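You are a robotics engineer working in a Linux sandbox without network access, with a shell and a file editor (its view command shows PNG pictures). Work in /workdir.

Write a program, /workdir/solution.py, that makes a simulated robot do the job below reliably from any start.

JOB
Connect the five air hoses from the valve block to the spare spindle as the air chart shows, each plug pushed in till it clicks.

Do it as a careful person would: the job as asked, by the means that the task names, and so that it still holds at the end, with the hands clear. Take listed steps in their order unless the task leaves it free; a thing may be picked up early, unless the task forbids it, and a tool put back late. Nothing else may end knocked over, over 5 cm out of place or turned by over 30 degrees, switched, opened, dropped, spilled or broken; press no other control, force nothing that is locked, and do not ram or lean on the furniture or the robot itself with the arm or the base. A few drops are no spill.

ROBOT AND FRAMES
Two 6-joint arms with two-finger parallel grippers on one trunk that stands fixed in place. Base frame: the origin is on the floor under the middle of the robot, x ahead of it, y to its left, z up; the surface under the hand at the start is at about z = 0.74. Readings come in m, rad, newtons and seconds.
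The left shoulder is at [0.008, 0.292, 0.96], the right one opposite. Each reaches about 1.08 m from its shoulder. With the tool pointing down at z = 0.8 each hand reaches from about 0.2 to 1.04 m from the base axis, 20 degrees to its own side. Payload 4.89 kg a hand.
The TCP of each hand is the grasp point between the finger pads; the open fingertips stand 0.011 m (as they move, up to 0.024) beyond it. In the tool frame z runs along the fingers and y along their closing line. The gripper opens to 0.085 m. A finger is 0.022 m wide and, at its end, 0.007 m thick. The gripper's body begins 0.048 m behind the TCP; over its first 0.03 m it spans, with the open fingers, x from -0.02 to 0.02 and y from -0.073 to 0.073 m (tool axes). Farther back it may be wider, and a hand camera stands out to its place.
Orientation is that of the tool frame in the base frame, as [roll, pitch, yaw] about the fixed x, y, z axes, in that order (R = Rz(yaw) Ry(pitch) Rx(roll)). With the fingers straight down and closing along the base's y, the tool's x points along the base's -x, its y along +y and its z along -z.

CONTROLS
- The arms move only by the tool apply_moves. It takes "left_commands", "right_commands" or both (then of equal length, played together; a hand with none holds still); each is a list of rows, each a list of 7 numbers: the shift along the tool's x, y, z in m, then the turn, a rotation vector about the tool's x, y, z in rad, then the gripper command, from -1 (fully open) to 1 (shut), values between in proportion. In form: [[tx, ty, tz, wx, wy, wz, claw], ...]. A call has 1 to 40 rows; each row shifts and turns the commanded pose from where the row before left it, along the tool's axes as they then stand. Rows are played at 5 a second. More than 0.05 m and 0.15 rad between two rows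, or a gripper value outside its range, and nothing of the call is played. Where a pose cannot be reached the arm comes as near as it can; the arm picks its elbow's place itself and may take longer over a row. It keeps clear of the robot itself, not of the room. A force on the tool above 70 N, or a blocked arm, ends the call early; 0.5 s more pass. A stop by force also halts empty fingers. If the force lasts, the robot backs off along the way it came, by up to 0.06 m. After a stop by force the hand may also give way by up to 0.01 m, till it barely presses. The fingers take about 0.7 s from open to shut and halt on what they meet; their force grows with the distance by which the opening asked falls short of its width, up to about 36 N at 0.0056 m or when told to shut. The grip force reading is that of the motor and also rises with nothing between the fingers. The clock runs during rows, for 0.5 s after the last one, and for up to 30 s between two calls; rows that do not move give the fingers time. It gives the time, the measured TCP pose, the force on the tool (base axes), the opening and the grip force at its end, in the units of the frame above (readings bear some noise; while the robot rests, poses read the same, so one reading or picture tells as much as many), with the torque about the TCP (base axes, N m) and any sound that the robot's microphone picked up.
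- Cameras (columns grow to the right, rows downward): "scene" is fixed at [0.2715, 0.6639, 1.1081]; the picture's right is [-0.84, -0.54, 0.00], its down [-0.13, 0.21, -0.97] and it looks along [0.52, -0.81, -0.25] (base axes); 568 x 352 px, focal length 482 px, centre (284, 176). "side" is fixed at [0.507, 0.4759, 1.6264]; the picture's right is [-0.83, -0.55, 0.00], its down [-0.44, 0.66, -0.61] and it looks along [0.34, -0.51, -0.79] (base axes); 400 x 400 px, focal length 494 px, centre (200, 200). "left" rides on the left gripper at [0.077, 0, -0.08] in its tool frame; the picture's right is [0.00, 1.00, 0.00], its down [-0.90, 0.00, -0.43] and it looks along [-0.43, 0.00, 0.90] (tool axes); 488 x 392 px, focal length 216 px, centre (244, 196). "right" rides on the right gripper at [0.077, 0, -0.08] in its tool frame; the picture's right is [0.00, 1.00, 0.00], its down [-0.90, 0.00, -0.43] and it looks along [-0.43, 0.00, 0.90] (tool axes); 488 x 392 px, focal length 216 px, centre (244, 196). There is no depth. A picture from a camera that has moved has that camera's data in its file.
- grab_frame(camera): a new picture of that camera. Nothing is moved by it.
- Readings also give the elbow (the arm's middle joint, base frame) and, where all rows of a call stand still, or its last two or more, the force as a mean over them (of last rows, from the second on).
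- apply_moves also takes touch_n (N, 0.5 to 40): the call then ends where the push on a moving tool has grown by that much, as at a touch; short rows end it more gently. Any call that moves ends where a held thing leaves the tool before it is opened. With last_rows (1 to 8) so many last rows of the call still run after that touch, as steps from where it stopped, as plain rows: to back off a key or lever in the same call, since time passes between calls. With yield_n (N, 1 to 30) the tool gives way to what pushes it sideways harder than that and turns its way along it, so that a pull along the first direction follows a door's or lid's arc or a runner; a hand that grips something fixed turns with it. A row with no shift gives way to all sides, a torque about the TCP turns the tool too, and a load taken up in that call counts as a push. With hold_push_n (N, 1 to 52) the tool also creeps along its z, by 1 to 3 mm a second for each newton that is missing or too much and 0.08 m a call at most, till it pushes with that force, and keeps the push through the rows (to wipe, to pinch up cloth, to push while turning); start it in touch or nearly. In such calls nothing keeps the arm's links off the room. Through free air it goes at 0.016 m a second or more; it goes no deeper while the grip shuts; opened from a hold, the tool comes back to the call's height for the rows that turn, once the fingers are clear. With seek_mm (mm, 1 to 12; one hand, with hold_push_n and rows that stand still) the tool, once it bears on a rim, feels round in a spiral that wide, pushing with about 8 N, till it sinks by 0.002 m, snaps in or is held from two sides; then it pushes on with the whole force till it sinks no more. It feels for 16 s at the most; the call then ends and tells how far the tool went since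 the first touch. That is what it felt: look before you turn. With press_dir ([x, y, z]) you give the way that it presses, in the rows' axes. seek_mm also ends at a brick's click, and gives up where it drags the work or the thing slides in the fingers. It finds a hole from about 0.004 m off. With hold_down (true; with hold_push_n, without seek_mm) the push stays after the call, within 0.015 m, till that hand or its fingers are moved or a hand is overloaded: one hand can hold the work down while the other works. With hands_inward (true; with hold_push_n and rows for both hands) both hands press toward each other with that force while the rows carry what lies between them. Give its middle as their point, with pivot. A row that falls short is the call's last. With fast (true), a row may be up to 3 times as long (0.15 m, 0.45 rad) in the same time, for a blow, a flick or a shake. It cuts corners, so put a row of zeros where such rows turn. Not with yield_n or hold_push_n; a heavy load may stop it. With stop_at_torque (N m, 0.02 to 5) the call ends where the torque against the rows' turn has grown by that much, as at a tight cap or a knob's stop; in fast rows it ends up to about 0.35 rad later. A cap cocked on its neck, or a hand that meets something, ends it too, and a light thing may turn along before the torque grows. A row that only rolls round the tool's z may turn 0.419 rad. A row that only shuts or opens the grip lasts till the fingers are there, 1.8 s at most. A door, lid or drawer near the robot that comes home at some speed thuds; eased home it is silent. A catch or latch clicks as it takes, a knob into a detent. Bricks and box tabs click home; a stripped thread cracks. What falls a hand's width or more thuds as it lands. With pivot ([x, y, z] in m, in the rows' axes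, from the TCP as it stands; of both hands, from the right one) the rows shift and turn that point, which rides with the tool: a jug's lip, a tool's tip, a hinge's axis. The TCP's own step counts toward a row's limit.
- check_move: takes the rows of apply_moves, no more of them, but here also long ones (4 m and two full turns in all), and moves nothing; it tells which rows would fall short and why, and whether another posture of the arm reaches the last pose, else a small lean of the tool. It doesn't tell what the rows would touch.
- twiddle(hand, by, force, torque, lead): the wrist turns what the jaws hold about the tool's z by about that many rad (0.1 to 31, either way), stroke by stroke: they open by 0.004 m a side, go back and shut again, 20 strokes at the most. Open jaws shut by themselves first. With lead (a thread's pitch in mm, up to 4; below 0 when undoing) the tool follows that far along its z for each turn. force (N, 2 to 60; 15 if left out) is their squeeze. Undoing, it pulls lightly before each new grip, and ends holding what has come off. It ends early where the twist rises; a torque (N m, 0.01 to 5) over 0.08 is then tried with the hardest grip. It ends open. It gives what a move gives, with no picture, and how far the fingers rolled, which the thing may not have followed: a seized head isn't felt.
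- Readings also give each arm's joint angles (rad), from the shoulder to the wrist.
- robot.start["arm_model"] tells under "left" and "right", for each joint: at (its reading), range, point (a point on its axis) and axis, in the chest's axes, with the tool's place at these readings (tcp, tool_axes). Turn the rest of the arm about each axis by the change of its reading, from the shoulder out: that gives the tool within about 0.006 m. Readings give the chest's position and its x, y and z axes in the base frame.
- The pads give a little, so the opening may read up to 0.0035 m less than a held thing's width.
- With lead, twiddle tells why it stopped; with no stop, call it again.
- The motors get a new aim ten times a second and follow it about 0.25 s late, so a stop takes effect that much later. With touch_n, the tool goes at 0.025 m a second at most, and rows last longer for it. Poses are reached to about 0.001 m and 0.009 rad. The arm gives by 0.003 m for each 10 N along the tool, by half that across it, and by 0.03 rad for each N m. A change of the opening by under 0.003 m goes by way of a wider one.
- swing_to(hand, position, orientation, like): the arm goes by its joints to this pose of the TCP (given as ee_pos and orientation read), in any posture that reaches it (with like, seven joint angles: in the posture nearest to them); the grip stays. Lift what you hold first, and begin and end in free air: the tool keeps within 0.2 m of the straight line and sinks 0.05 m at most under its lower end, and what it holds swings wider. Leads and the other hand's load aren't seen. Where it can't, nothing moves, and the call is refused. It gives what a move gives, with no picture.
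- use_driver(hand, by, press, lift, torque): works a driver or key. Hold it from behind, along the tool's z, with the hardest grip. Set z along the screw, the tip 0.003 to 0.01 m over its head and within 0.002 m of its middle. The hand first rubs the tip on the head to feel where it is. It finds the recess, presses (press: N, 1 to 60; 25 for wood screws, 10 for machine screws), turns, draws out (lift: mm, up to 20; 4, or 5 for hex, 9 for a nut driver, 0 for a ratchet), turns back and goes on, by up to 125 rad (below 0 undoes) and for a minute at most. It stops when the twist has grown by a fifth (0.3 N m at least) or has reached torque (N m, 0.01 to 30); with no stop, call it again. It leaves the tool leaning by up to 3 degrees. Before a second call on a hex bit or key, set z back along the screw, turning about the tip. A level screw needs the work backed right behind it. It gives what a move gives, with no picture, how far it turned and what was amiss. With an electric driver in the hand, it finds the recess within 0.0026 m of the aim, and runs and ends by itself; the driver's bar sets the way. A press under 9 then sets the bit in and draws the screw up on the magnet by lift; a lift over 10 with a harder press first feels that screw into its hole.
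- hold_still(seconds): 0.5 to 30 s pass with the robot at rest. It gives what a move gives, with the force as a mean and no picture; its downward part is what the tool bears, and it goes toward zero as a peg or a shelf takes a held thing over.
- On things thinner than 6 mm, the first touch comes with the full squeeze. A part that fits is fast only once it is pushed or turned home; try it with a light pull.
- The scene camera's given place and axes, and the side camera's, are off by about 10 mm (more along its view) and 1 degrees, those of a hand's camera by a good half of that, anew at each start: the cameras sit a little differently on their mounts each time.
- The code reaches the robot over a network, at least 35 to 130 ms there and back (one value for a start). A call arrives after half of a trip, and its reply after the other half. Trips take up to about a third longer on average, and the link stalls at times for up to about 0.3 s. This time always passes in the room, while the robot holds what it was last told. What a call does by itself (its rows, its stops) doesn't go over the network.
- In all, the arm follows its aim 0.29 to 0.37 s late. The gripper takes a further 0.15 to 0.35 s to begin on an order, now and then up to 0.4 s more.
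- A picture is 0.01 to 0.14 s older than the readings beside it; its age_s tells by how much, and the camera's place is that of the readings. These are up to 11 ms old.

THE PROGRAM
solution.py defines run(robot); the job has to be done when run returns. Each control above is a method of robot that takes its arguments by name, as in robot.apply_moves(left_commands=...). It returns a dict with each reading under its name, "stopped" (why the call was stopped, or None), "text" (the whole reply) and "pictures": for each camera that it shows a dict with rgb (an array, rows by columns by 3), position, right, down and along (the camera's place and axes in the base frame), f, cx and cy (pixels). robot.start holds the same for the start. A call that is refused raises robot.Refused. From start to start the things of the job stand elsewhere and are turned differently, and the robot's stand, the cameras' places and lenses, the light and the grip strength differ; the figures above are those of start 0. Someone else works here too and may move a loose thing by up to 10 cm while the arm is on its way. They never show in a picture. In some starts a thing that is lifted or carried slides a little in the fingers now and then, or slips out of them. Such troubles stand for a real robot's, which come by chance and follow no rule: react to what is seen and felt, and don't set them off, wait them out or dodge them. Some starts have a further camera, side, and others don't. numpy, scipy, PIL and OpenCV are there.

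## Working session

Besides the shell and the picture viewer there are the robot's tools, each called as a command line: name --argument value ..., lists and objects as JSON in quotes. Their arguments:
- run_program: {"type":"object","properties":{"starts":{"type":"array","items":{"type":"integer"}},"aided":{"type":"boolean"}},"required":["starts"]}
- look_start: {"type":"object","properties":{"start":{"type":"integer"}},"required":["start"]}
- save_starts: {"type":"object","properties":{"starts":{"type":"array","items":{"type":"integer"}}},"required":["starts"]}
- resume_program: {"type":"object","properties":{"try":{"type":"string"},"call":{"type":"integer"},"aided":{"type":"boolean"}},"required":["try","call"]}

Start 0 reads:
time_s: 0.0
left_ee_pos: [0.5553, 0.0749, 1.0586]
left_orientation: [-3.142, 0.0, 3.141]
left_wrist_force: [0.4, 0.6, -0.4]
left_wrist_torque: [0.02, -0.01, 0.02]
left_width: 0.0851
left_grip_force: 0.0
left_joint angles: [0.384, 0.246, 0.0, 1.508, 1.754, 1.571, 0.384]
left_elbow: [0.1531, 0.3742, 1.3695]
right_ee_pos: [0.6313, -0.4309, 1.0742]
right_orientation: [-3.141, 0.0, 3.142]
right_wrist_force: [-0.5, 0.1, 0.3]
right_wrist_torque: [0.0, -0.02, 0.0]
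right_width: 0.0852
right_grip_force: 0.1
right_joint angles: [-0.255, 0.162, 0.0, 1.571, 1.733, 1.571, -0.255]
right_elbow: [0.1283, -0.4306, 1.3809]
chest position: [0.0002, -0.0002, 0.96]
chest axes: [[1.0, 0.0, 0.0], [0.0, 1.0, 0.0], [0.0, 0.0, 1.0]]
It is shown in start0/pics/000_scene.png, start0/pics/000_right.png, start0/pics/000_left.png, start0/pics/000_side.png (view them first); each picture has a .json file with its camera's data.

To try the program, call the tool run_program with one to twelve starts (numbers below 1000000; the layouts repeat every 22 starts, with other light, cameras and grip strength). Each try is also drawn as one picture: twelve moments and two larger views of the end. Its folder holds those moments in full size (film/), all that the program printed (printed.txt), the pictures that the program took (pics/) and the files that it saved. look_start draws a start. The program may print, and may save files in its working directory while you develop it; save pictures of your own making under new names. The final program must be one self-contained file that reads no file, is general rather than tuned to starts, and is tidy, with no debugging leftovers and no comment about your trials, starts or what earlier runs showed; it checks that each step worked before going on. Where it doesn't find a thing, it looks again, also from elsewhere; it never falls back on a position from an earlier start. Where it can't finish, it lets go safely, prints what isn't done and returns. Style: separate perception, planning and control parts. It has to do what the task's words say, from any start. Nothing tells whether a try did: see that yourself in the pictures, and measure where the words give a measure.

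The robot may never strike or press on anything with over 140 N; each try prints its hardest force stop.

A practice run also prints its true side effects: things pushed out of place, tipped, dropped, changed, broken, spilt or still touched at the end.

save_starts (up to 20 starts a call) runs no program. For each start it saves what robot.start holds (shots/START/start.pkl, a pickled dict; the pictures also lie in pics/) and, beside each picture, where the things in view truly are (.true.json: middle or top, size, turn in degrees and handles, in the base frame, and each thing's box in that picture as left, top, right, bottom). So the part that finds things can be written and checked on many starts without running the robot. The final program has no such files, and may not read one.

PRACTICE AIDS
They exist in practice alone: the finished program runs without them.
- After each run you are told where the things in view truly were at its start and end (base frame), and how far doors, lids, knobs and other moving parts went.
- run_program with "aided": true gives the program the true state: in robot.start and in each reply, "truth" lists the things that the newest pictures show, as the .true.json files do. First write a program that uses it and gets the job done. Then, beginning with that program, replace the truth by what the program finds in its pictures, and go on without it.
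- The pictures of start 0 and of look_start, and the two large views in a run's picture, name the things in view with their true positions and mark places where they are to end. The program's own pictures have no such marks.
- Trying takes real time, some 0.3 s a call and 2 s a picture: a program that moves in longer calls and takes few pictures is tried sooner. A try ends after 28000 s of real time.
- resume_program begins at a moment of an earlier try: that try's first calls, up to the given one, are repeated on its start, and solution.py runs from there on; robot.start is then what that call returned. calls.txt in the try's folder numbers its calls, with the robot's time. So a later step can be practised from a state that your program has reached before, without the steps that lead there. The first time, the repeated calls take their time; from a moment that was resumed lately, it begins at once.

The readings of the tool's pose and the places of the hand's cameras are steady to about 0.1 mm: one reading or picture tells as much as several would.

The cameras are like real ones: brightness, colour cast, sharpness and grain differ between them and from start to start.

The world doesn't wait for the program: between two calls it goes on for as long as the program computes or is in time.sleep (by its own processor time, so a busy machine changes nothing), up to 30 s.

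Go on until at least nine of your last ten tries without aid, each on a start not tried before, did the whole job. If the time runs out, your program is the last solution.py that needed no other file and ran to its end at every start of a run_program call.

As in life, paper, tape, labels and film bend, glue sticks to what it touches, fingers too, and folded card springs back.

```bash
cd /workdir; ls -laR . | head -50; for f in start0/pics/*.json; do echo $f; cat $f; echo; done; nproc; free -g; python3 -c "import cv2, scipy, numpy; print(cv2.__version__, scipy.__version__, numpy.__version__)"; pip list 2>/dev/null
```

```text
.:
total 16
drwxr-xr-x  4 agent agent 4096 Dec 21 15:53 .
drwxr-xr-x 22 root  root  4096 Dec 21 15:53 ..
drwxr-xr-x  2 agent agent 4096 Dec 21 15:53 pics
drwxr-xr-x  3 agent agent 4096 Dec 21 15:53 start0

./pics:
total 8
drwxr-xr-x 2 agent agent 4096 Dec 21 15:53 .
drwxr-xr-x 4 agent agent 4096 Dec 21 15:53 ..

./start0:
total 12
drwxr-xr-x 3 agent agent 4096 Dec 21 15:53 .
drwxr-xr-x 4 agent agent 4096 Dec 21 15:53 ..
drwxr-xr-x 2 agent agent 4096 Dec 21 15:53 pics

./start0/pics:
total 1072
drwxr-xr-x 2 agent agent   4096 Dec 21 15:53 .
drwxr-xr-x 3 agent agent   4096 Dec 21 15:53 ..
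-rw-r--r-- 1 agent agent    197 Jan  1  1970 000_left.json
-rw-r--r-- 1 agent agent 241165 Jan  1  1970 000_left.png
-rw-r--r-- 1 agent agent    194 Jan  1  1970 000_right.json
-rw-r--r-- 1 agent agent 253234 Jan  1  1970 000_right.png
-rw-r--r-- 1 agent agent    199 Jan  1  1970 000_scene.json
-rw-r--r-- 1 agent agent 301062 Jan  1  1970 000_scene.png
-rw-r--r-- 1 agent agent    197 Jan  1  1970 000_side.json
-rw-r--r-- 1 agent agent 270540 Jan  1  1970 000_side.png
start0/pics/000_left.json
{"position": [0.4793, 0.0744, 1.1393], "right": [-0.0003, 1.0, -0.0003], "down": [0.9035, 0.0004, 0.4285], "along": [0.4285, -0.0001, -0.9035], "f": 216.4, "cx": 244.0, "cy": 196.0, "age_s": 0.028}
start0/pics/000_right.json
{"position": [0.5542, -0.4301, 1.1533], "right": [-0.0005, 1.0, -0.0002], "down": [0.9035, 0.0005, 0.4287], "along": [0.4287, 0.0, -0.9035], "f": 216.4, "cx": 244.0, "cy": 196.0, "age_s": 0.023}
start0/pics/000_scene.json
{"position": [0.2715, 0.6639, 1.1081], "right": [-0.8412, -0.5407, 0.0], "down": [-0.1349, 0.2099, -0.9684], "along": [0.5236, -0.8146, -0.2495], "f": 482.1, "cx": 284.0, "cy": 176.0, "age_s": 0.066}
start0/pics/000_side.json
{"position": [0.507, 0.4759, 1.6264], "right": [-0.834, -0.5517, 0.0], "down": [-0.4371, 0.6608, -0.6101], "along": [0.3366, -0.5088, -0.7923], "f": 494.2, "cx": 200.0, "cy": 200.0, "age_s": 0.046}
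2
               total        used        free      shared  buff/cache   available
Mem:               3           0           3           0           0           3
Swap:              0           0           0
4.12.0 1.16.1 2.3.5
```

View /workdir/start0/pics/000_scene.png

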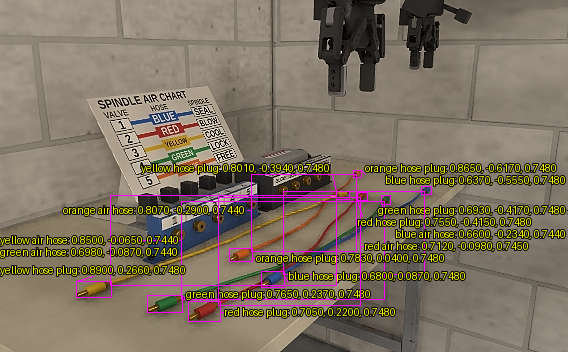

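View /workdir/start0/pics/000_right.png

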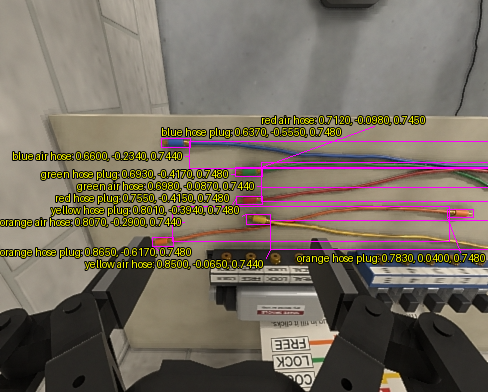

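View /workdir/start0/pics/000_left.png

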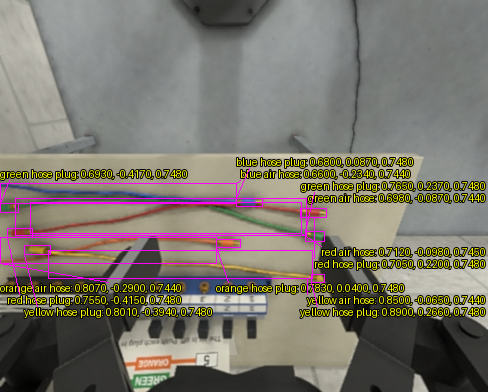

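View /workdir/start0/pics/000_side.png

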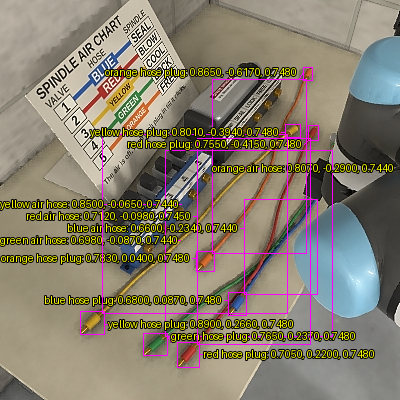

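save_starts --starts '[0,1,2,3,4,5,6,7,8,9,10]'

```text
shots/0: start.pkl, pics/000_scene.true.json, pics/000_right.true.json, pics/000_left.true.json, pics/000_side.true.json
shots/1: start.pkl, pics/000_scene.true.json, pics/000_right.true.json, pics/000_left.true.json, pics/000_side.true.json
shots/2: start.pkl, pics/000_scene.true.json, pics/000_right.true.json, pics/000_left.true.json, pics/000_side.true.json
shots/3: start.pkl, pics/000_scene.true.json, pics/000_right.true.json, pics/000_left.true.json, pics/000_side.true.json
shots/4: start.pkl, pics/000_scene.true.json, pics/000_right.true.json, pics/000_left.true.json, pics/000_side.true.json
shots/5: start.pkl, pics/000_scene.true.json, pics/000_right.true.json, pics/000_left.true.json, pics/000_side.true.json
shots/6: start.pkl, pics/000_scene.true.json, pics/000_right.true.json, pics/000_left.true.json, pics/000_side.true.json
shots/7: start.pkl, pics/000_scene.true.json, pics/000_right.true.json, pics/000_left.true.json, pics/000_side.true.json
shots/8: start.pkl, pics/000_scene.true.json, pics/000_right.true.json, pics/000_left.true.json, pics/000_side.true.json
shots/9: start.pkl, pics/000_scene.true.json, pics/000_right.true.json, pics/000_left.true.json, pics/000_side.true.json
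shots/10: start.pkl, pics/000_scene.true.json, pics/000_right.true.json, pics/000_left.true.json, pics/000_side.true.json
```

save_starts --starts '[11,12,13,14,15,16,17,18,19,20,21]'

```text
shots/11: start.pkl, pics/000_scene.true.json, pics/000_right.true.json, pics/000_left.true.json, pics/000_side.true.json
shots/12: start.pkl, pics/000_scene.true.json, pics/000_right.true.json, pics/000_left.true.json, pics/000_side.true.json
shots/13: start.pkl, pics/000_scene.true.json, pics/000_right.true.json, pics/000_left.true.json, pics/000_side.true.json
shots/14: start.pkl, pics/000_scene.true.json, pics/000_right.true.json, pics/000_left.true.json, pics/000_side.true.json
shots/15: start.pkl, pics/000_scene.true.json, pics/000_right.true.json, pics/000_left.true.json, pics/000_side.true.json
shots/16: start.pkl, pics/000_scene.true.json, pics/000_right.true.json, pics/000_left.true.json, pics/000_side.true.json
shots/17: start.pkl, pics/000_scene.true.json, pics/000_right.true.json, pics/000_left.true.json, pics/000_side.true.json
shots/18: start.pkl, pics/000_scene.true.json, pics/000_right.true.json, pics/000_left.true.json, pics/000_side.true.json
shots/19: start.pkl, pics/000_scene.true.json, pics/000_right.true.json, pics/000_left.true.json, pics/000_side.true.json
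shots/20: start.pkl, pics/000_scene.true.json, pics/000_right.true.json, pics/000_left.true.json, pics/000_side.true.json
shots/21: start.pkl, pics/000_scene.true.json, pics/000_right.true.json, pics/000_left.true.json, pics/000_side.true.json
```

```bash
cd /workdir; ls -R shots/0; cat shots/0/pics/000_side.true.json; echo; python3 -c "
import pickle
d=pickle.load(open('shots/0/start.pkl','rb'))
for k,v in d.items():
    if k=='pictures':
        for c,p in v.items(): print(c,{a:(b.shape if a=='rgb' else b) for a,b in p.items()})
    else: print(k,repr(v))
"
```

```text
shots/0:
pics
start.pkl

shots/0/pics:
000_left.json
000_left.png
000_left.true.json
000_right.json
000_right.png
000_right.true.json
000_scene.json
000_scene.png
000_scene.true.json
000_side.json
000_side.png
000_side.true.json
{"time_s": 0.0, "things": [{"name": "green air hose", "centre": [0.698, -0.087, 0.744], "corners": [[0.759, 0.213, 0.748], [0.69, -0.393, 0.748], [0.69, -0.393, 0.748], [0.759, 0.213, 0.748]], "top_z": 0.748, "box": [165, 150, 332, 336]}, {"name": "green hose plug", "centre": [0.765, 0.237, 0.748], "size": [0.016, 0.016, 0.053], "yaw": 166.0, "tilt": 90, "foot_top_z": [0.739, 0.757], "box": [143, 333, 167, 355]}, {"name": "green hose plug", "centre": [0.693, -0.417, 0.748], "size": [0.016, 0.016, 0.053], "yaw": 8.0, "tilt": 90, "foot_top_z": [0.739, 0.757]}, {"name": "blue air hose", "centre": [0.66, -0.234, 0.744], "corners": [[0.679, 0.062, 0.748], [0.637, -0.53, 0.748], [0.637, -0.53, 0.748], [0.679, 0.062, 0.748]], "top_z": 0.748, "box": [244, 199, 317, 294]}, {"name": "blue hose plug", "centre": [0.68, 0.087, 0.748], "size": [0.016, 0.016, 0.053], "yaw": -2.0, "tilt": 90, "foot_top_z": [0.737, 0.759], "box": [228, 292, 246, 315]}, {"name": "blue hose plug", "centre": [0.637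, -0.555, 0.748], "size": [0.016, 0.016, 0.053], "yaw": 179.0, "tilt": 90, "foot_top_z": [0.737, 0.759]}, {"name": "orange air hose", "centre": [0.807, -0.29, 0.744], "corners": [[0.781, 0.016, 0.748], [0.781, 0.016, 0.748], [0.861, -0.593, 0.748], [0.861, -0.593, 0.748]], "top_z": 0.748, "box": [212, 79, 306, 253]}, {"name": "orange hose plug", "centre": [0.783, 0.04, 0.748], "size": [0.016, 0.016, 0.053], "yaw": 174.0, "tilt": 90, "foot_top_z": [0.739, 0.757], "box": [196, 251, 214, 271]}, {"name": "orange hose plug", "centre": [0.865, -0.617, 0.748], "size": [0.016, 0.016, 0.053], "yaw": 10.0, "tilt": 90, "foot_top_z": [0.739, 0.757], "box": [303, 67, 312, 80]}, {"name": "red air hose", "centre": [0.712, -0.098, 0.745], "corners": [[0.702, 0.196, 0.748], [0.702, 0.196, 0.748], [0.753, -0.391, 0.748], [0.753, -0.391, 0.748]], "top_z": 0.749, "box": [197, 138, 310, 344]}, {"name": "red hose plug", "centre": [0.705, 0.22, 0.748], "size": [0.016, 0.016, 0.053], "yaw": 173.0, "tilt": 90, "foot_top_z": [0.739, 0.757], "box": [177, 342, 199, 367]}, {"name": "red hose plug", "centre": [0.755, -0.415, 0.748], "size": [0.016, 0.016, 0.053], "yaw": 5.0, "tilt": 90, "foot_top_z": [0.739, 0.757], "box": [308, 125, 318, 140]}, {"name": "yellow air hose", "centre": [0.85, -0.065, 0.744], "corners": [[0.887, 0.242, 0.748], [0.806, -0.37, 0.749], [0.806, -0.37, 0.749], [0.887, 0.242, 0.748]], "top_z": 0.75, "box": [102, 134, 287, 313]}, {"name": "yellow hose plug", "centre": [0.89, 0.266, 0.748], "size": [0.016, 0.016, 0.053], "yaw": -6.0, "tilt": 90, "foot_top_z": [0.739, 0.757], "box": [80, 311, 104, 334]}, {"name": "yellow hose plug", "centre": [0.801, -0.394, 0.748], "size": [0.016, 0.016, 0.053], "yaw": 179.0, "tilt": 88, "foot_top_z": [0.738, 0.758], "box": [285, 124, 300, 137]}]}
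stopped None
text 'time_s: 0.0\nleft_ee_pos: [0.5553, 0.0749, 1.0586]\nleft_orientation: [-3.142, 0.0, 3.141]\nleft_wrist_force: [0.4, 0.6, -0.4]\nleft_wrist_torque: [0.02, -0.01, 0.02]\nleft_width: 0.0851\nleft_grip_force: 0.0\nleft_joint angles: [0.384, 0.246, 0.0, 1.508, 1.754, 1.571, 0.384]\nleft_elbow: [0.1531, 0.3742, 1.3695]\nright_ee_pos: [0.6313, -0.4309, 1.0742]\nright_orientation: [-3.141, 0.0, 3.142]\nright_wrist_force: [-0.5, 0.1, 0.3]\nright_wrist_torque: [0.0, -0.02, 0.0]\nright_width: 0.0852\nright_grip_force: 0.1\nright_joint angles: [-0.255, 0.162, 0.0, 1.571, 1.733, 1.571, -0.255]\nright_elbow: [0.1283, -0.4306, 1.3809]\nchest position: [0.0002, -0.0002, 0.96]\nchest axes: [[1.0, 0.0, 0.0], [0.0, 1.0, 0.0], [0.0, 0.0, 1.0]]'
time_s 0.0
left_ee_pos [0.5553, 0.0749, 1.0586]
left_orientation [-3.142, 0.0, 3.141]
left_wrist_force [0.4, 0.6, -0.4]
left_wrist_torque [0.02, -0.01, 0.02]
left_width 0.0851
left_grip_force 0.0
left_joint angles [0.384, 0.246, 0.0, 1.508, 1.754, 1.571, 0.384]
left_elbow [0.1531, 0.3742, 1.3695]
right_ee_pos [0.6313, -0.4309, 1.0742]
right_orientation [-3.141, 0.0, 3.142]
right_wrist_force [-0.5, 0.1, 0.3]
right_wrist_torque [0.0, -0.02, 0.0]
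right_width 0.0852
right_grip_force 0.1
right_joint angles [-0.255, 0.162, 0.0, 1.571, 1.733, 1.571, -0.255]
right_elbow [0.1283, -0.4306, 1.3809]
chest position [0.0002, -0.0002, 0.96]
chest axes [[1.0, 0.0, 0.0], [0.0, 1.0, 0.0], [0.0, 0.0, 1.0]]
scene {'position': array([0.2715, 0.6639, 1.1081]), 'right': array([-0.8412, -0.5407,  0.    ]), 'down': array([-0.1349,  0.2099, -0.9684]), 'along': array([ 0.5236, -0.8146, -0.2495]), 'f': 482.1, 'cx': 284.0, 'cy': 176.0, 'age_s': 0.066, 'rgb': (352, 568, 3)}
right {'position': array([ 0.5542, -0.4301,  1.1533]), 'right': array([-5.e-04,  1.e+00, -2.e-04]), 'down': array([9.035e-01, 5.000e-04, 4.287e-01]), 'along': array([ 0.4287,  0.    , -0.9035]), 'f': 216.4, 'cx': 244.0, 'cy': 196.0, 'age_s': 0.023, 'rgb': (392, 488, 3)}
left {'position': array([0.4793, 0.0744, 1.1393]), 'right': array([-3.e-04,  1.e+00, -3.e-04]), 'down': array([9.035e-01, 4.000e-04, 4.285e-01]), 'along': array([ 4.285e-01, -1.000e-04, -9.035e-01]), 'f': 216.4, 'cx': 244.0, 'cy': 196.0, 'age_s': 0.028, 'rgb': (392, 488, 3)}
side {'position': array([0.507 , 0.4759, 1.6264]), 'right': array([-0.834 , -0.5517,  0.    ]), 'down': array([-0.4371,  0.6608, -0.6101]), 'along': array([ 0.3366, -0.5088, -0.7923]), 'f': 494.2, 'cx': 200.0, 'cy': 200.0, 'age_s': 0.046, 'rgb': (400, 400, 3)}
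arm_model {'left': {'at': [0.38467, 0.24557, 0.0, 1.50866, 1.75423, 1.57062, 0.38467], 'range': [[-2.96706, 2.96706], [-1.65806, 1.95477], [0.0, 0.0], [0.03491, 2.86234], [-1.15192, 4.76475], [-2.96706, 2.96706], [-3.05433, 3.05433]], 'point': [[0.06, 0.42, 0.0], [0.0082, 0.2921, 0.0], [0.0082, 0.2921, 0.0], [0.1531, 0.3747, 0.4123], [0.5104, 0.2301, 0.3408], [0.4627, 0.1124, 0.3408], [0.5554, 0.0748, 0.2408]], 'axis': [[0.0, 0.0, -1.0], [0.3753, 0.9269, 0.0], [0.0, 0.0, 0.0], [0.3753, 0.9269, 0.0], [-0.3753, -0.9269, 0.0], [0.9269, -0.3753, 0.0], [0.0001, 0.0002, 1.0]], 'slides': [False, False, False, False, False, False, False], 'tcp': [0.5554, 0.0748, 0.0987], 'tool_axes': [[-1.0, 0.0, 0.0001], [0.0, 1.0, -0.0002], [-0.0001, -0.0002, -1.0]]}, 'right': {'at': [-0.25552, 0.16214, 0.0, 1.57097, 1.73311, 1.5708, -0.25552], 'range': [[-2.96706, 2.96706], [-1.65806, 1.95477], [0.0, 0.0], [0.03491, 2.86234], [-1.15192, 4.76475], [-2.96706, 2.96706], [-3.05433, 3.05433]], 'point': [[0.06, -0.42, 0.0], [0.0949, -0.2865, 0.0], [0.0949, -0.2865, 0.0], [0.1281, -0.4306, 0.4194], [0.5024, -0.5284, 0.3561], [0.5345, -0.4055, 0.3561], [0.6313, -0.4308, 0.2561]], 'axis': [[0.0, 0.0, 1.0], [0.2528, 0.9675, 0.0], [0.0, 0.0, 0.0], [0.2528, 0.9675, 0.0], [-0.2528, -0.9675, 0.0], [-0.9675, 0.2528, 0.0], [0.0, 0.0, -1.0]], 'slides': [False, False, False, False, False, False, False], 'tcp': [0.6313, -0.4307, 0.114], 'tool_axes': [[-1.0, 0.0, 0.0], [0.0, 1.0, 0.0], [0.0, 0.0, -1.0]]}}
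```

```bash
cd /workdir; mkdir -p tools v; cat > tools/mont.py <<'E'
import sys
from PIL import Image
def mont(files,out,cols=2,scale=1.0):
    ims=[Image.open(f).convert('RGB') for f in files]
    ims=[i.resize((int(i.width*scale),int(i.height*scale)),Image.LANCZOS) for i in ims]
    w=max(i.width for i in ims);h=max(i.height for i in ims)
    rows=(len(ims)+cols-1)//cols
    M=Image.new('RGB',(w*cols,h*rows))
    for k,i in enumerate(ims): M.paste(i,((k%cols)*w,(k//cols)*h))
    M.save(out)
if __name__=='__main__':
    mont(sys.argv[4:],sys.argv[1],int(sys.argv[2]),float(sys.argv[3]))
E
python3 tools/mont.py v/a.png 2 1.8 shots/0/pics/000_{scene,side,left,right}.png
python3 tools/mont.py v/b.png 3 1.1 shots/{1,2,3,4,5,6,7,8,9,10,11,12}/pics/000_scene.png
```

```text
(no output)
```

View /workdir/v/a.png

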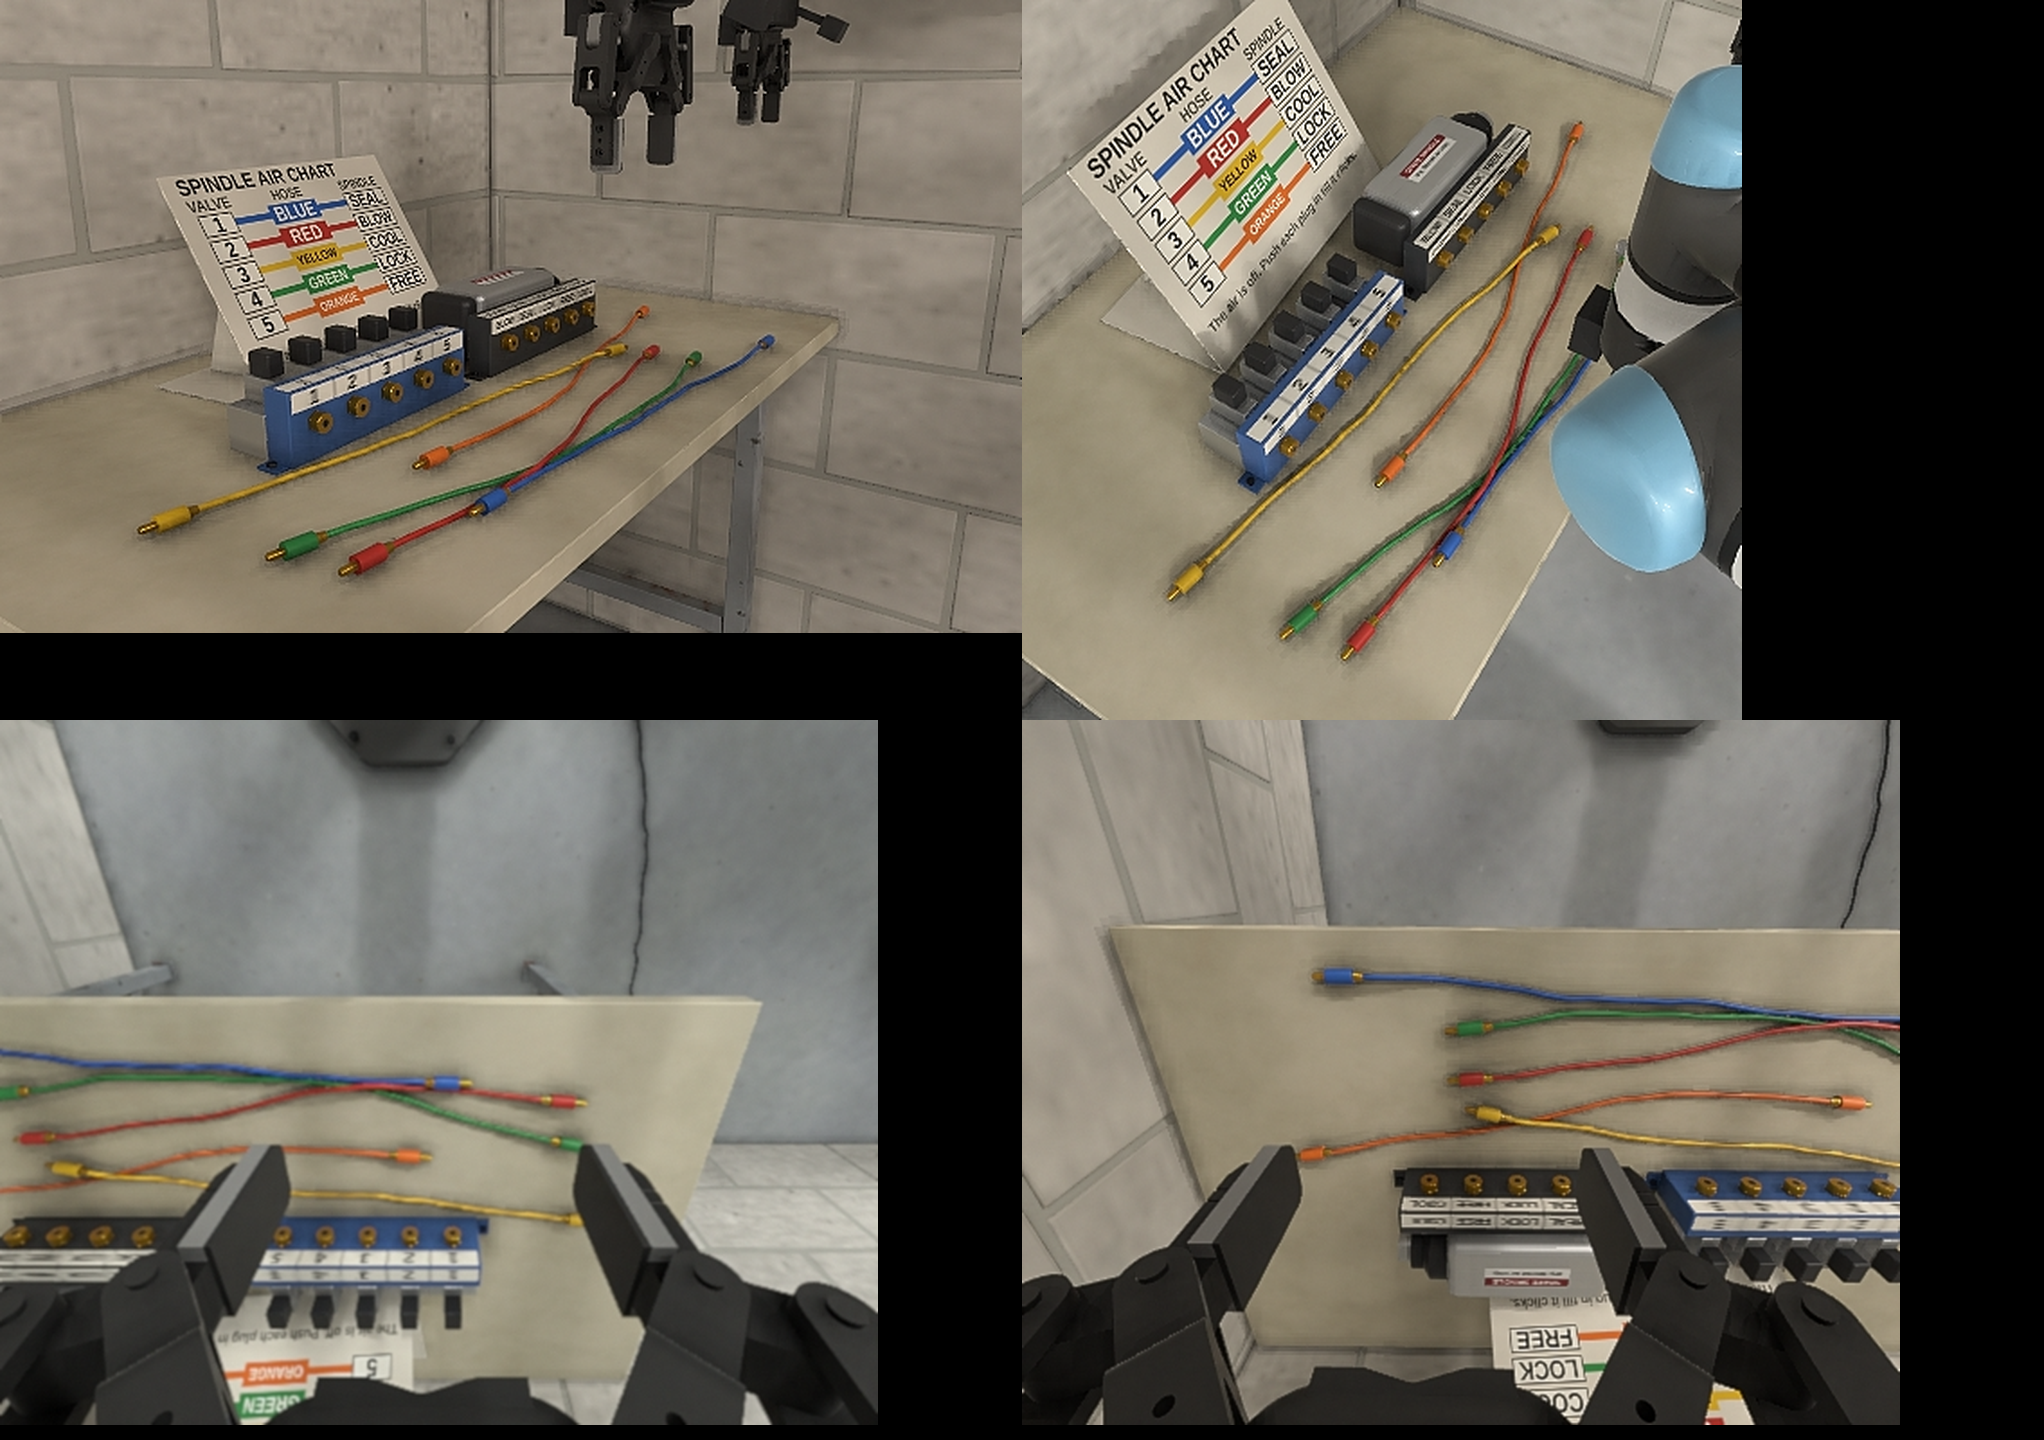

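View /workdir/v/b.png

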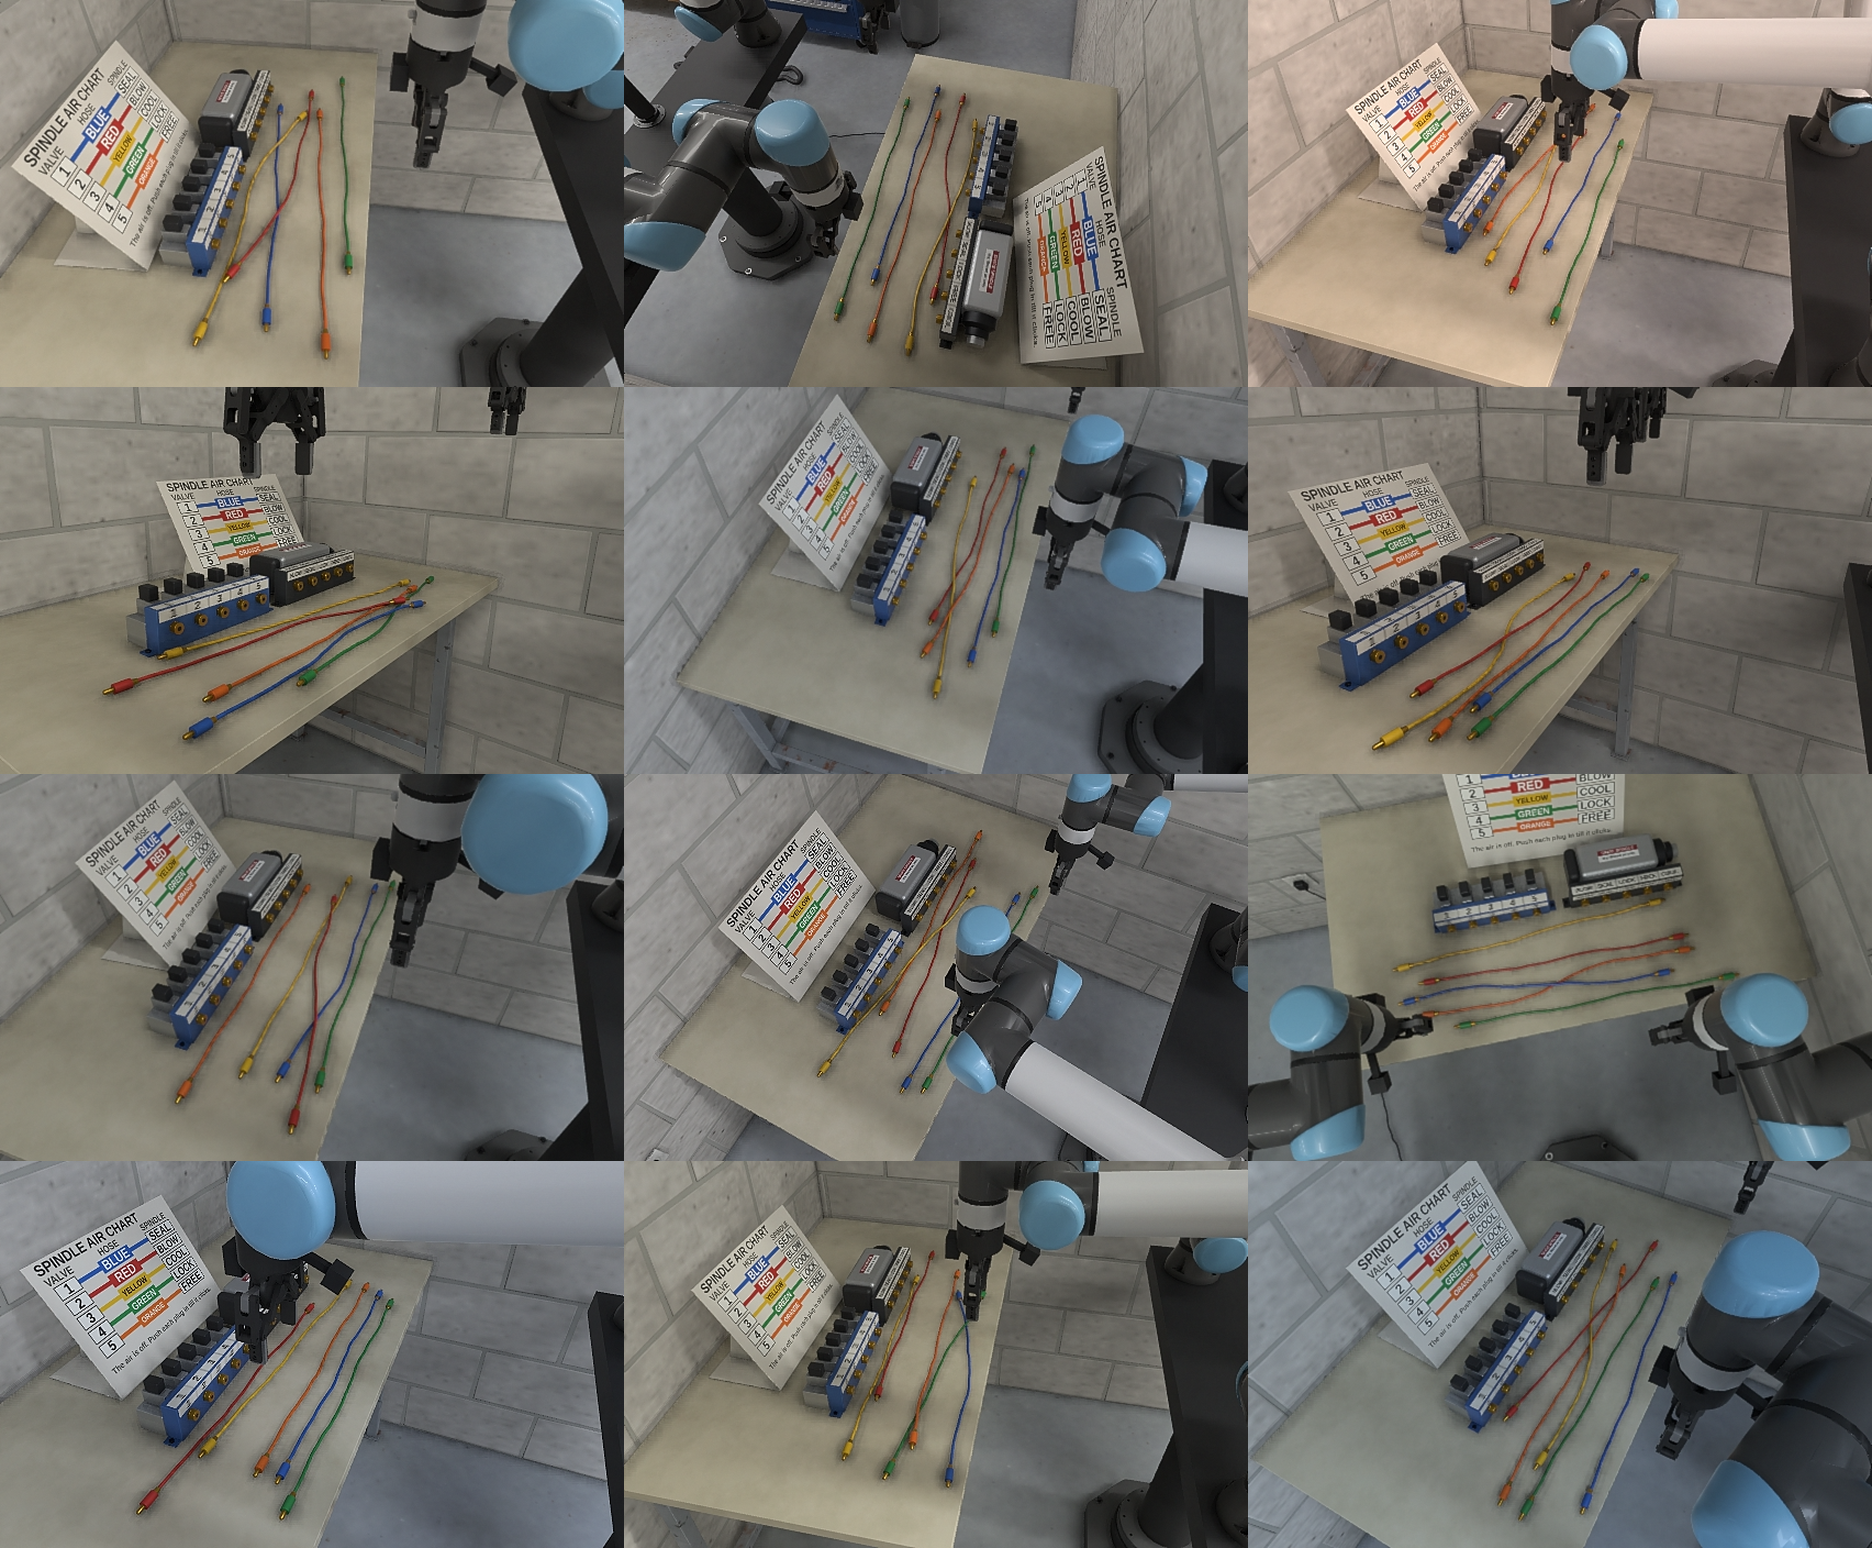

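```bash
cd /workdir; python3 tools/mont.py v/b.png 3 1.1 shots/{13,14,15,16,17,18,19,20,21}/pics/000_scene.png; python3 tools/mont.py v/a.png 5 1.0 shots/{1,2,3,4,5,6,7,8,9,10,11,12,13,14,15,16,17,18,19,20}/pics/000_side.png
python3 - <<'E'
import pickle,json,glob,numpy as np
for s in range(22):
    d=pickle.load(open(f'shots/{s}/start.pkl','rb'))
    print(s,d['left_ee_pos'],d['left_orientation'],d['right_ee_pos'],d['right_orientation'],d['chest position'],{c:(p['rgb'].shape[:2],p['f']) for c,p in d['pictures'].items()})
E
```

```text
0 [0.5553, 0.0749, 1.0586] [-3.142, 0.0, 3.141] [0.6313, -0.4309, 1.0742] [-3.141, 0.0, 3.142] [0.0002, -0.0002, 0.96] {'scene': ((352, 568), 482.1), 'right': ((392, 488), 216.4), 'left': ((392, 488), 216.4), 'side': ((400, 400), 494.2)}
1 [0.5395, 0.1522, 1.0808] [-3.141, 0.0, -3.141] [0.681, -0.4216, 1.0787] [-3.141, 0.0, -3.141] [-0.0001, 0.0001, 0.9601] {'scene': ((352, 568), 413.0), 'right': ((392, 488), 216.4), 'left': ((392, 488), 216.4), 'side': ((400, 400), 549.5)}
2 [0.6027, 0.1854, 1.0654] [3.142, 0.0, 3.141] [0.6788, -0.2962, 1.0379] [3.141, 0.0, 3.142] [0.0002, -0.0001, 0.96] {'scene': ((352, 568), 348.7), 'right': ((392, 488), 216.4), 'left': ((392, 488), 216.4), 'side': ((400, 400), 437.1)}
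3 [0.631, 0.2173, 1.0728] [3.141, 0.0, 3.142] [0.6309, -0.2818, 1.0228] [3.141, 0.0, -3.141] [0.0, 0.0001, 0.9599] {'scene': ((352, 568), 483.6), 'right': ((392, 488), 216.4), 'left': ((392, 488), 216.4), 'side': ((400, 400), 549.5)}
4 [0.5965, 0.3038, 1.0705] [3.142, 0.0, -3.141] [0.5074, -0.2376, 1.1288] [3.14, 0.0, 3.141] [0.0002, 0.0001, 0.96] {'scene': ((352, 568), 445.3), 'right': ((392, 488), 216.4), 'left': ((392, 488), 216.4), 'side': ((400, 400), 403.9)}
5 [0.5532, 0.2189, 1.0742] [3.142, 0.0, 3.142] [0.5908, -0.3233, 1.0606] [-3.141, 0.0, -3.141] [0.0001, -0.0001, 0.9601] {'scene': ((352, 568), 483.6), 'right': ((392, 488), 216.4), 'left': ((392, 488), 216.4), 'side': ((400, 400), 428.7)}
6 [0.5194, 0.2107, 1.1031] [-3.142, 0.0, 3.141] [0.5915, -0.1763, 1.113] [-3.141, 0.0, 3.142] [0.0001, 0.0, 0.9601] {'scene': ((352, 568), 429.5), 'right': ((392, 488), 216.4), 'left': ((392, 488), 216.4), 'side': ((400, 400), 549.5)}
7 [0.5266, 0.1919, 1.0931] [-3.141, 0.0, 3.141] [0.5133, -0.2251, 1.0354] [3.141, 0.0, 3.142] [0.0, -0.0001, 0.96] {'scene': ((352, 568), 402.6), 'right': ((392, 488), 216.4), 'left': ((392, 488), 216.4), 'side': ((400, 400), 549.5)}
8 [0.5669, 0.1944, 1.105] [3.141, 0.0, -3.141] [0.5434, -0.2526, 1.03] [3.142, 0.0, -3.141] [0.0, -0.0, 0.9601] {'scene': ((352, 568), 483.6), 'right': ((392, 488), 216.4), 'left': ((392, 488), 216.4), 'side': ((400, 400), 398.6)}
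9 [0.6105, 0.2661, 1.0373] [3.142, 0.0, -3.141] [0.5131, -0.2252, 1.0873] [-3.141, 0.0, 3.142] [0.0001, -0.0, 0.9601] {'scene': ((352, 568), 395.5), 'right': ((392, 488), 216.4), 'left': ((392, 488), 216.4), 'side': ((400, 400), 414.5)}
10 [0.6771, 0.2581, 1.0585] [-3.141, 0.0, 3.141] [0.6263, -0.3001, 1.0937] [3.141, 0.0, -3.142] [0.0, -0.0003, 0.96] {'scene': ((352, 568), 440.4), 'right': ((392, 488), 216.4), 'left': ((392, 488), 216.4), 'side': ((400, 400), 424.3)}
11 [0.6033, 0.2875, 1.1024] [3.141, 0.0, 3.142] [0.5413, -0.2972, 1.0883] [-3.141, 0.0, 3.142] [-0.0, -0.0002, 0.96] {'scene': ((352, 568), 483.6), 'right': ((392, 488), 216.4), 'left': ((392, 488), 216.4), 'side': ((400, 400), 549.5)}
12 [0.5407, 0.1481, 1.1008] [3.141, 0.0, -3.141] [0.5791, -0.3378, 1.1123] [-3.142, 0.0, -3.142] [-0.0002, 0.0001, 0.96] {'scene': ((352, 568), 396.6), 'right': ((392, 488), 216.4), 'left': ((392, 488), 216.4), 'side': ((400, 400), 404.9)}
13 [0.5377, 0.1584, 1.1147] [3.142, 0.0, -3.142] [0.6012, -0.2498, 1.0772] [-3.141, 0.0, 3.142] [-0.0001, 0.0, 0.9599] {'scene': ((352, 568), 354.4), 'right': ((392, 488), 216.4), 'left': ((392, 488), 216.4), 'side': ((400, 400), 434.9)}
14 [0.6233, 0.2093, 1.028] [3.141, 0.0, 3.141] [0.5049, -0.2434, 1.1269] [3.14, 0.0, -3.142] [-0.0001, 0.0001, 0.9598] {'scene': ((352, 568), 323.2), 'right': ((392, 488), 216.4), 'left': ((392, 488), 216.4), 'side': ((400, 400), 429.5)}
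15 [0.5373, 0.1605, 1.0545] [3.141, 0.0, 3.141] [0.637, -0.3226, 1.1168] [3.141, 0.0, 3.141] [0.0, 0.0, 0.96] {'scene': ((352, 568), 432.5), 'right': ((392, 488), 216.4), 'left': ((392, 488), 216.4), 'side': ((400, 400), 428.3)}
16 [0.6229, 0.1964, 1.0762] [-3.142, 0.0, 3.142] [0.569, -0.3335, 1.0596] [-3.142, 0.0, 3.141] [-0.0, -0.0001, 0.9599] {'scene': ((352, 568), 483.6), 'right': ((392, 488), 216.4), 'left': ((392, 488), 216.4), 'side': ((400, 400), 437.7)}
17 [0.6214, 0.1986, 1.1132] [3.142, 0.0, -3.142] [0.5648, -0.2421, 1.1251] [-3.141, 0.0, -3.142] [0.0, -0.0, 0.9598] {'scene': ((352, 568), 483.6), 'right': ((392, 488), 216.4), 'left': ((392, 488), 216.4), 'side': ((400, 400), 418.7)}
18 [0.5257, 0.1952, 1.1293] [3.141, 0.0, 3.141] [0.5904, -0.2847, 1.0909] [-3.141, 0.0, -3.142] [-0.0, -0.0, 0.9601] {'scene': ((352, 568), 390.6), 'right': ((392, 488), 216.4), 'left': ((392, 488), 216.4), 'side': ((400, 400), 549.5)}
19 [0.5425, 0.1413, 1.0343] [3.142, 0.0, -3.141] [0.5516, -0.3523, 1.108] [3.141, 0.0, 3.142] [0.0, 0.0001, 0.9601] {'scene': ((352, 568), 448.0), 'right': ((392, 488), 216.4), 'left': ((392, 488), 216.4), 'side': ((400, 400), 395.5)}
20 [0.6113, 0.2068, 1.1263] [-3.141, 0.0, -3.141] [0.6219, -0.3378, 1.0617] [3.142, 0.0, 3.142] [0.0, 0.0001, 0.96] {'scene': ((352, 568), 418.1), 'right': ((392, 488), 216.4), 'left': ((392, 488), 216.4), 'side': ((400, 400), 411.2)}
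21 [0.5631, 0.2961, 1.0373] [3.141, 0.0, -3.141] [0.5159, -0.2192, 1.0303] [-3.142, 0.0, -3.141] [-0.0002, 0.0, 0.9599] {'scene': ((352, 568), 337.1), 'right': ((392, 488), 216.4), 'left': ((392, 488), 216.4), 'side': ((400, 400), 370.0)}
```

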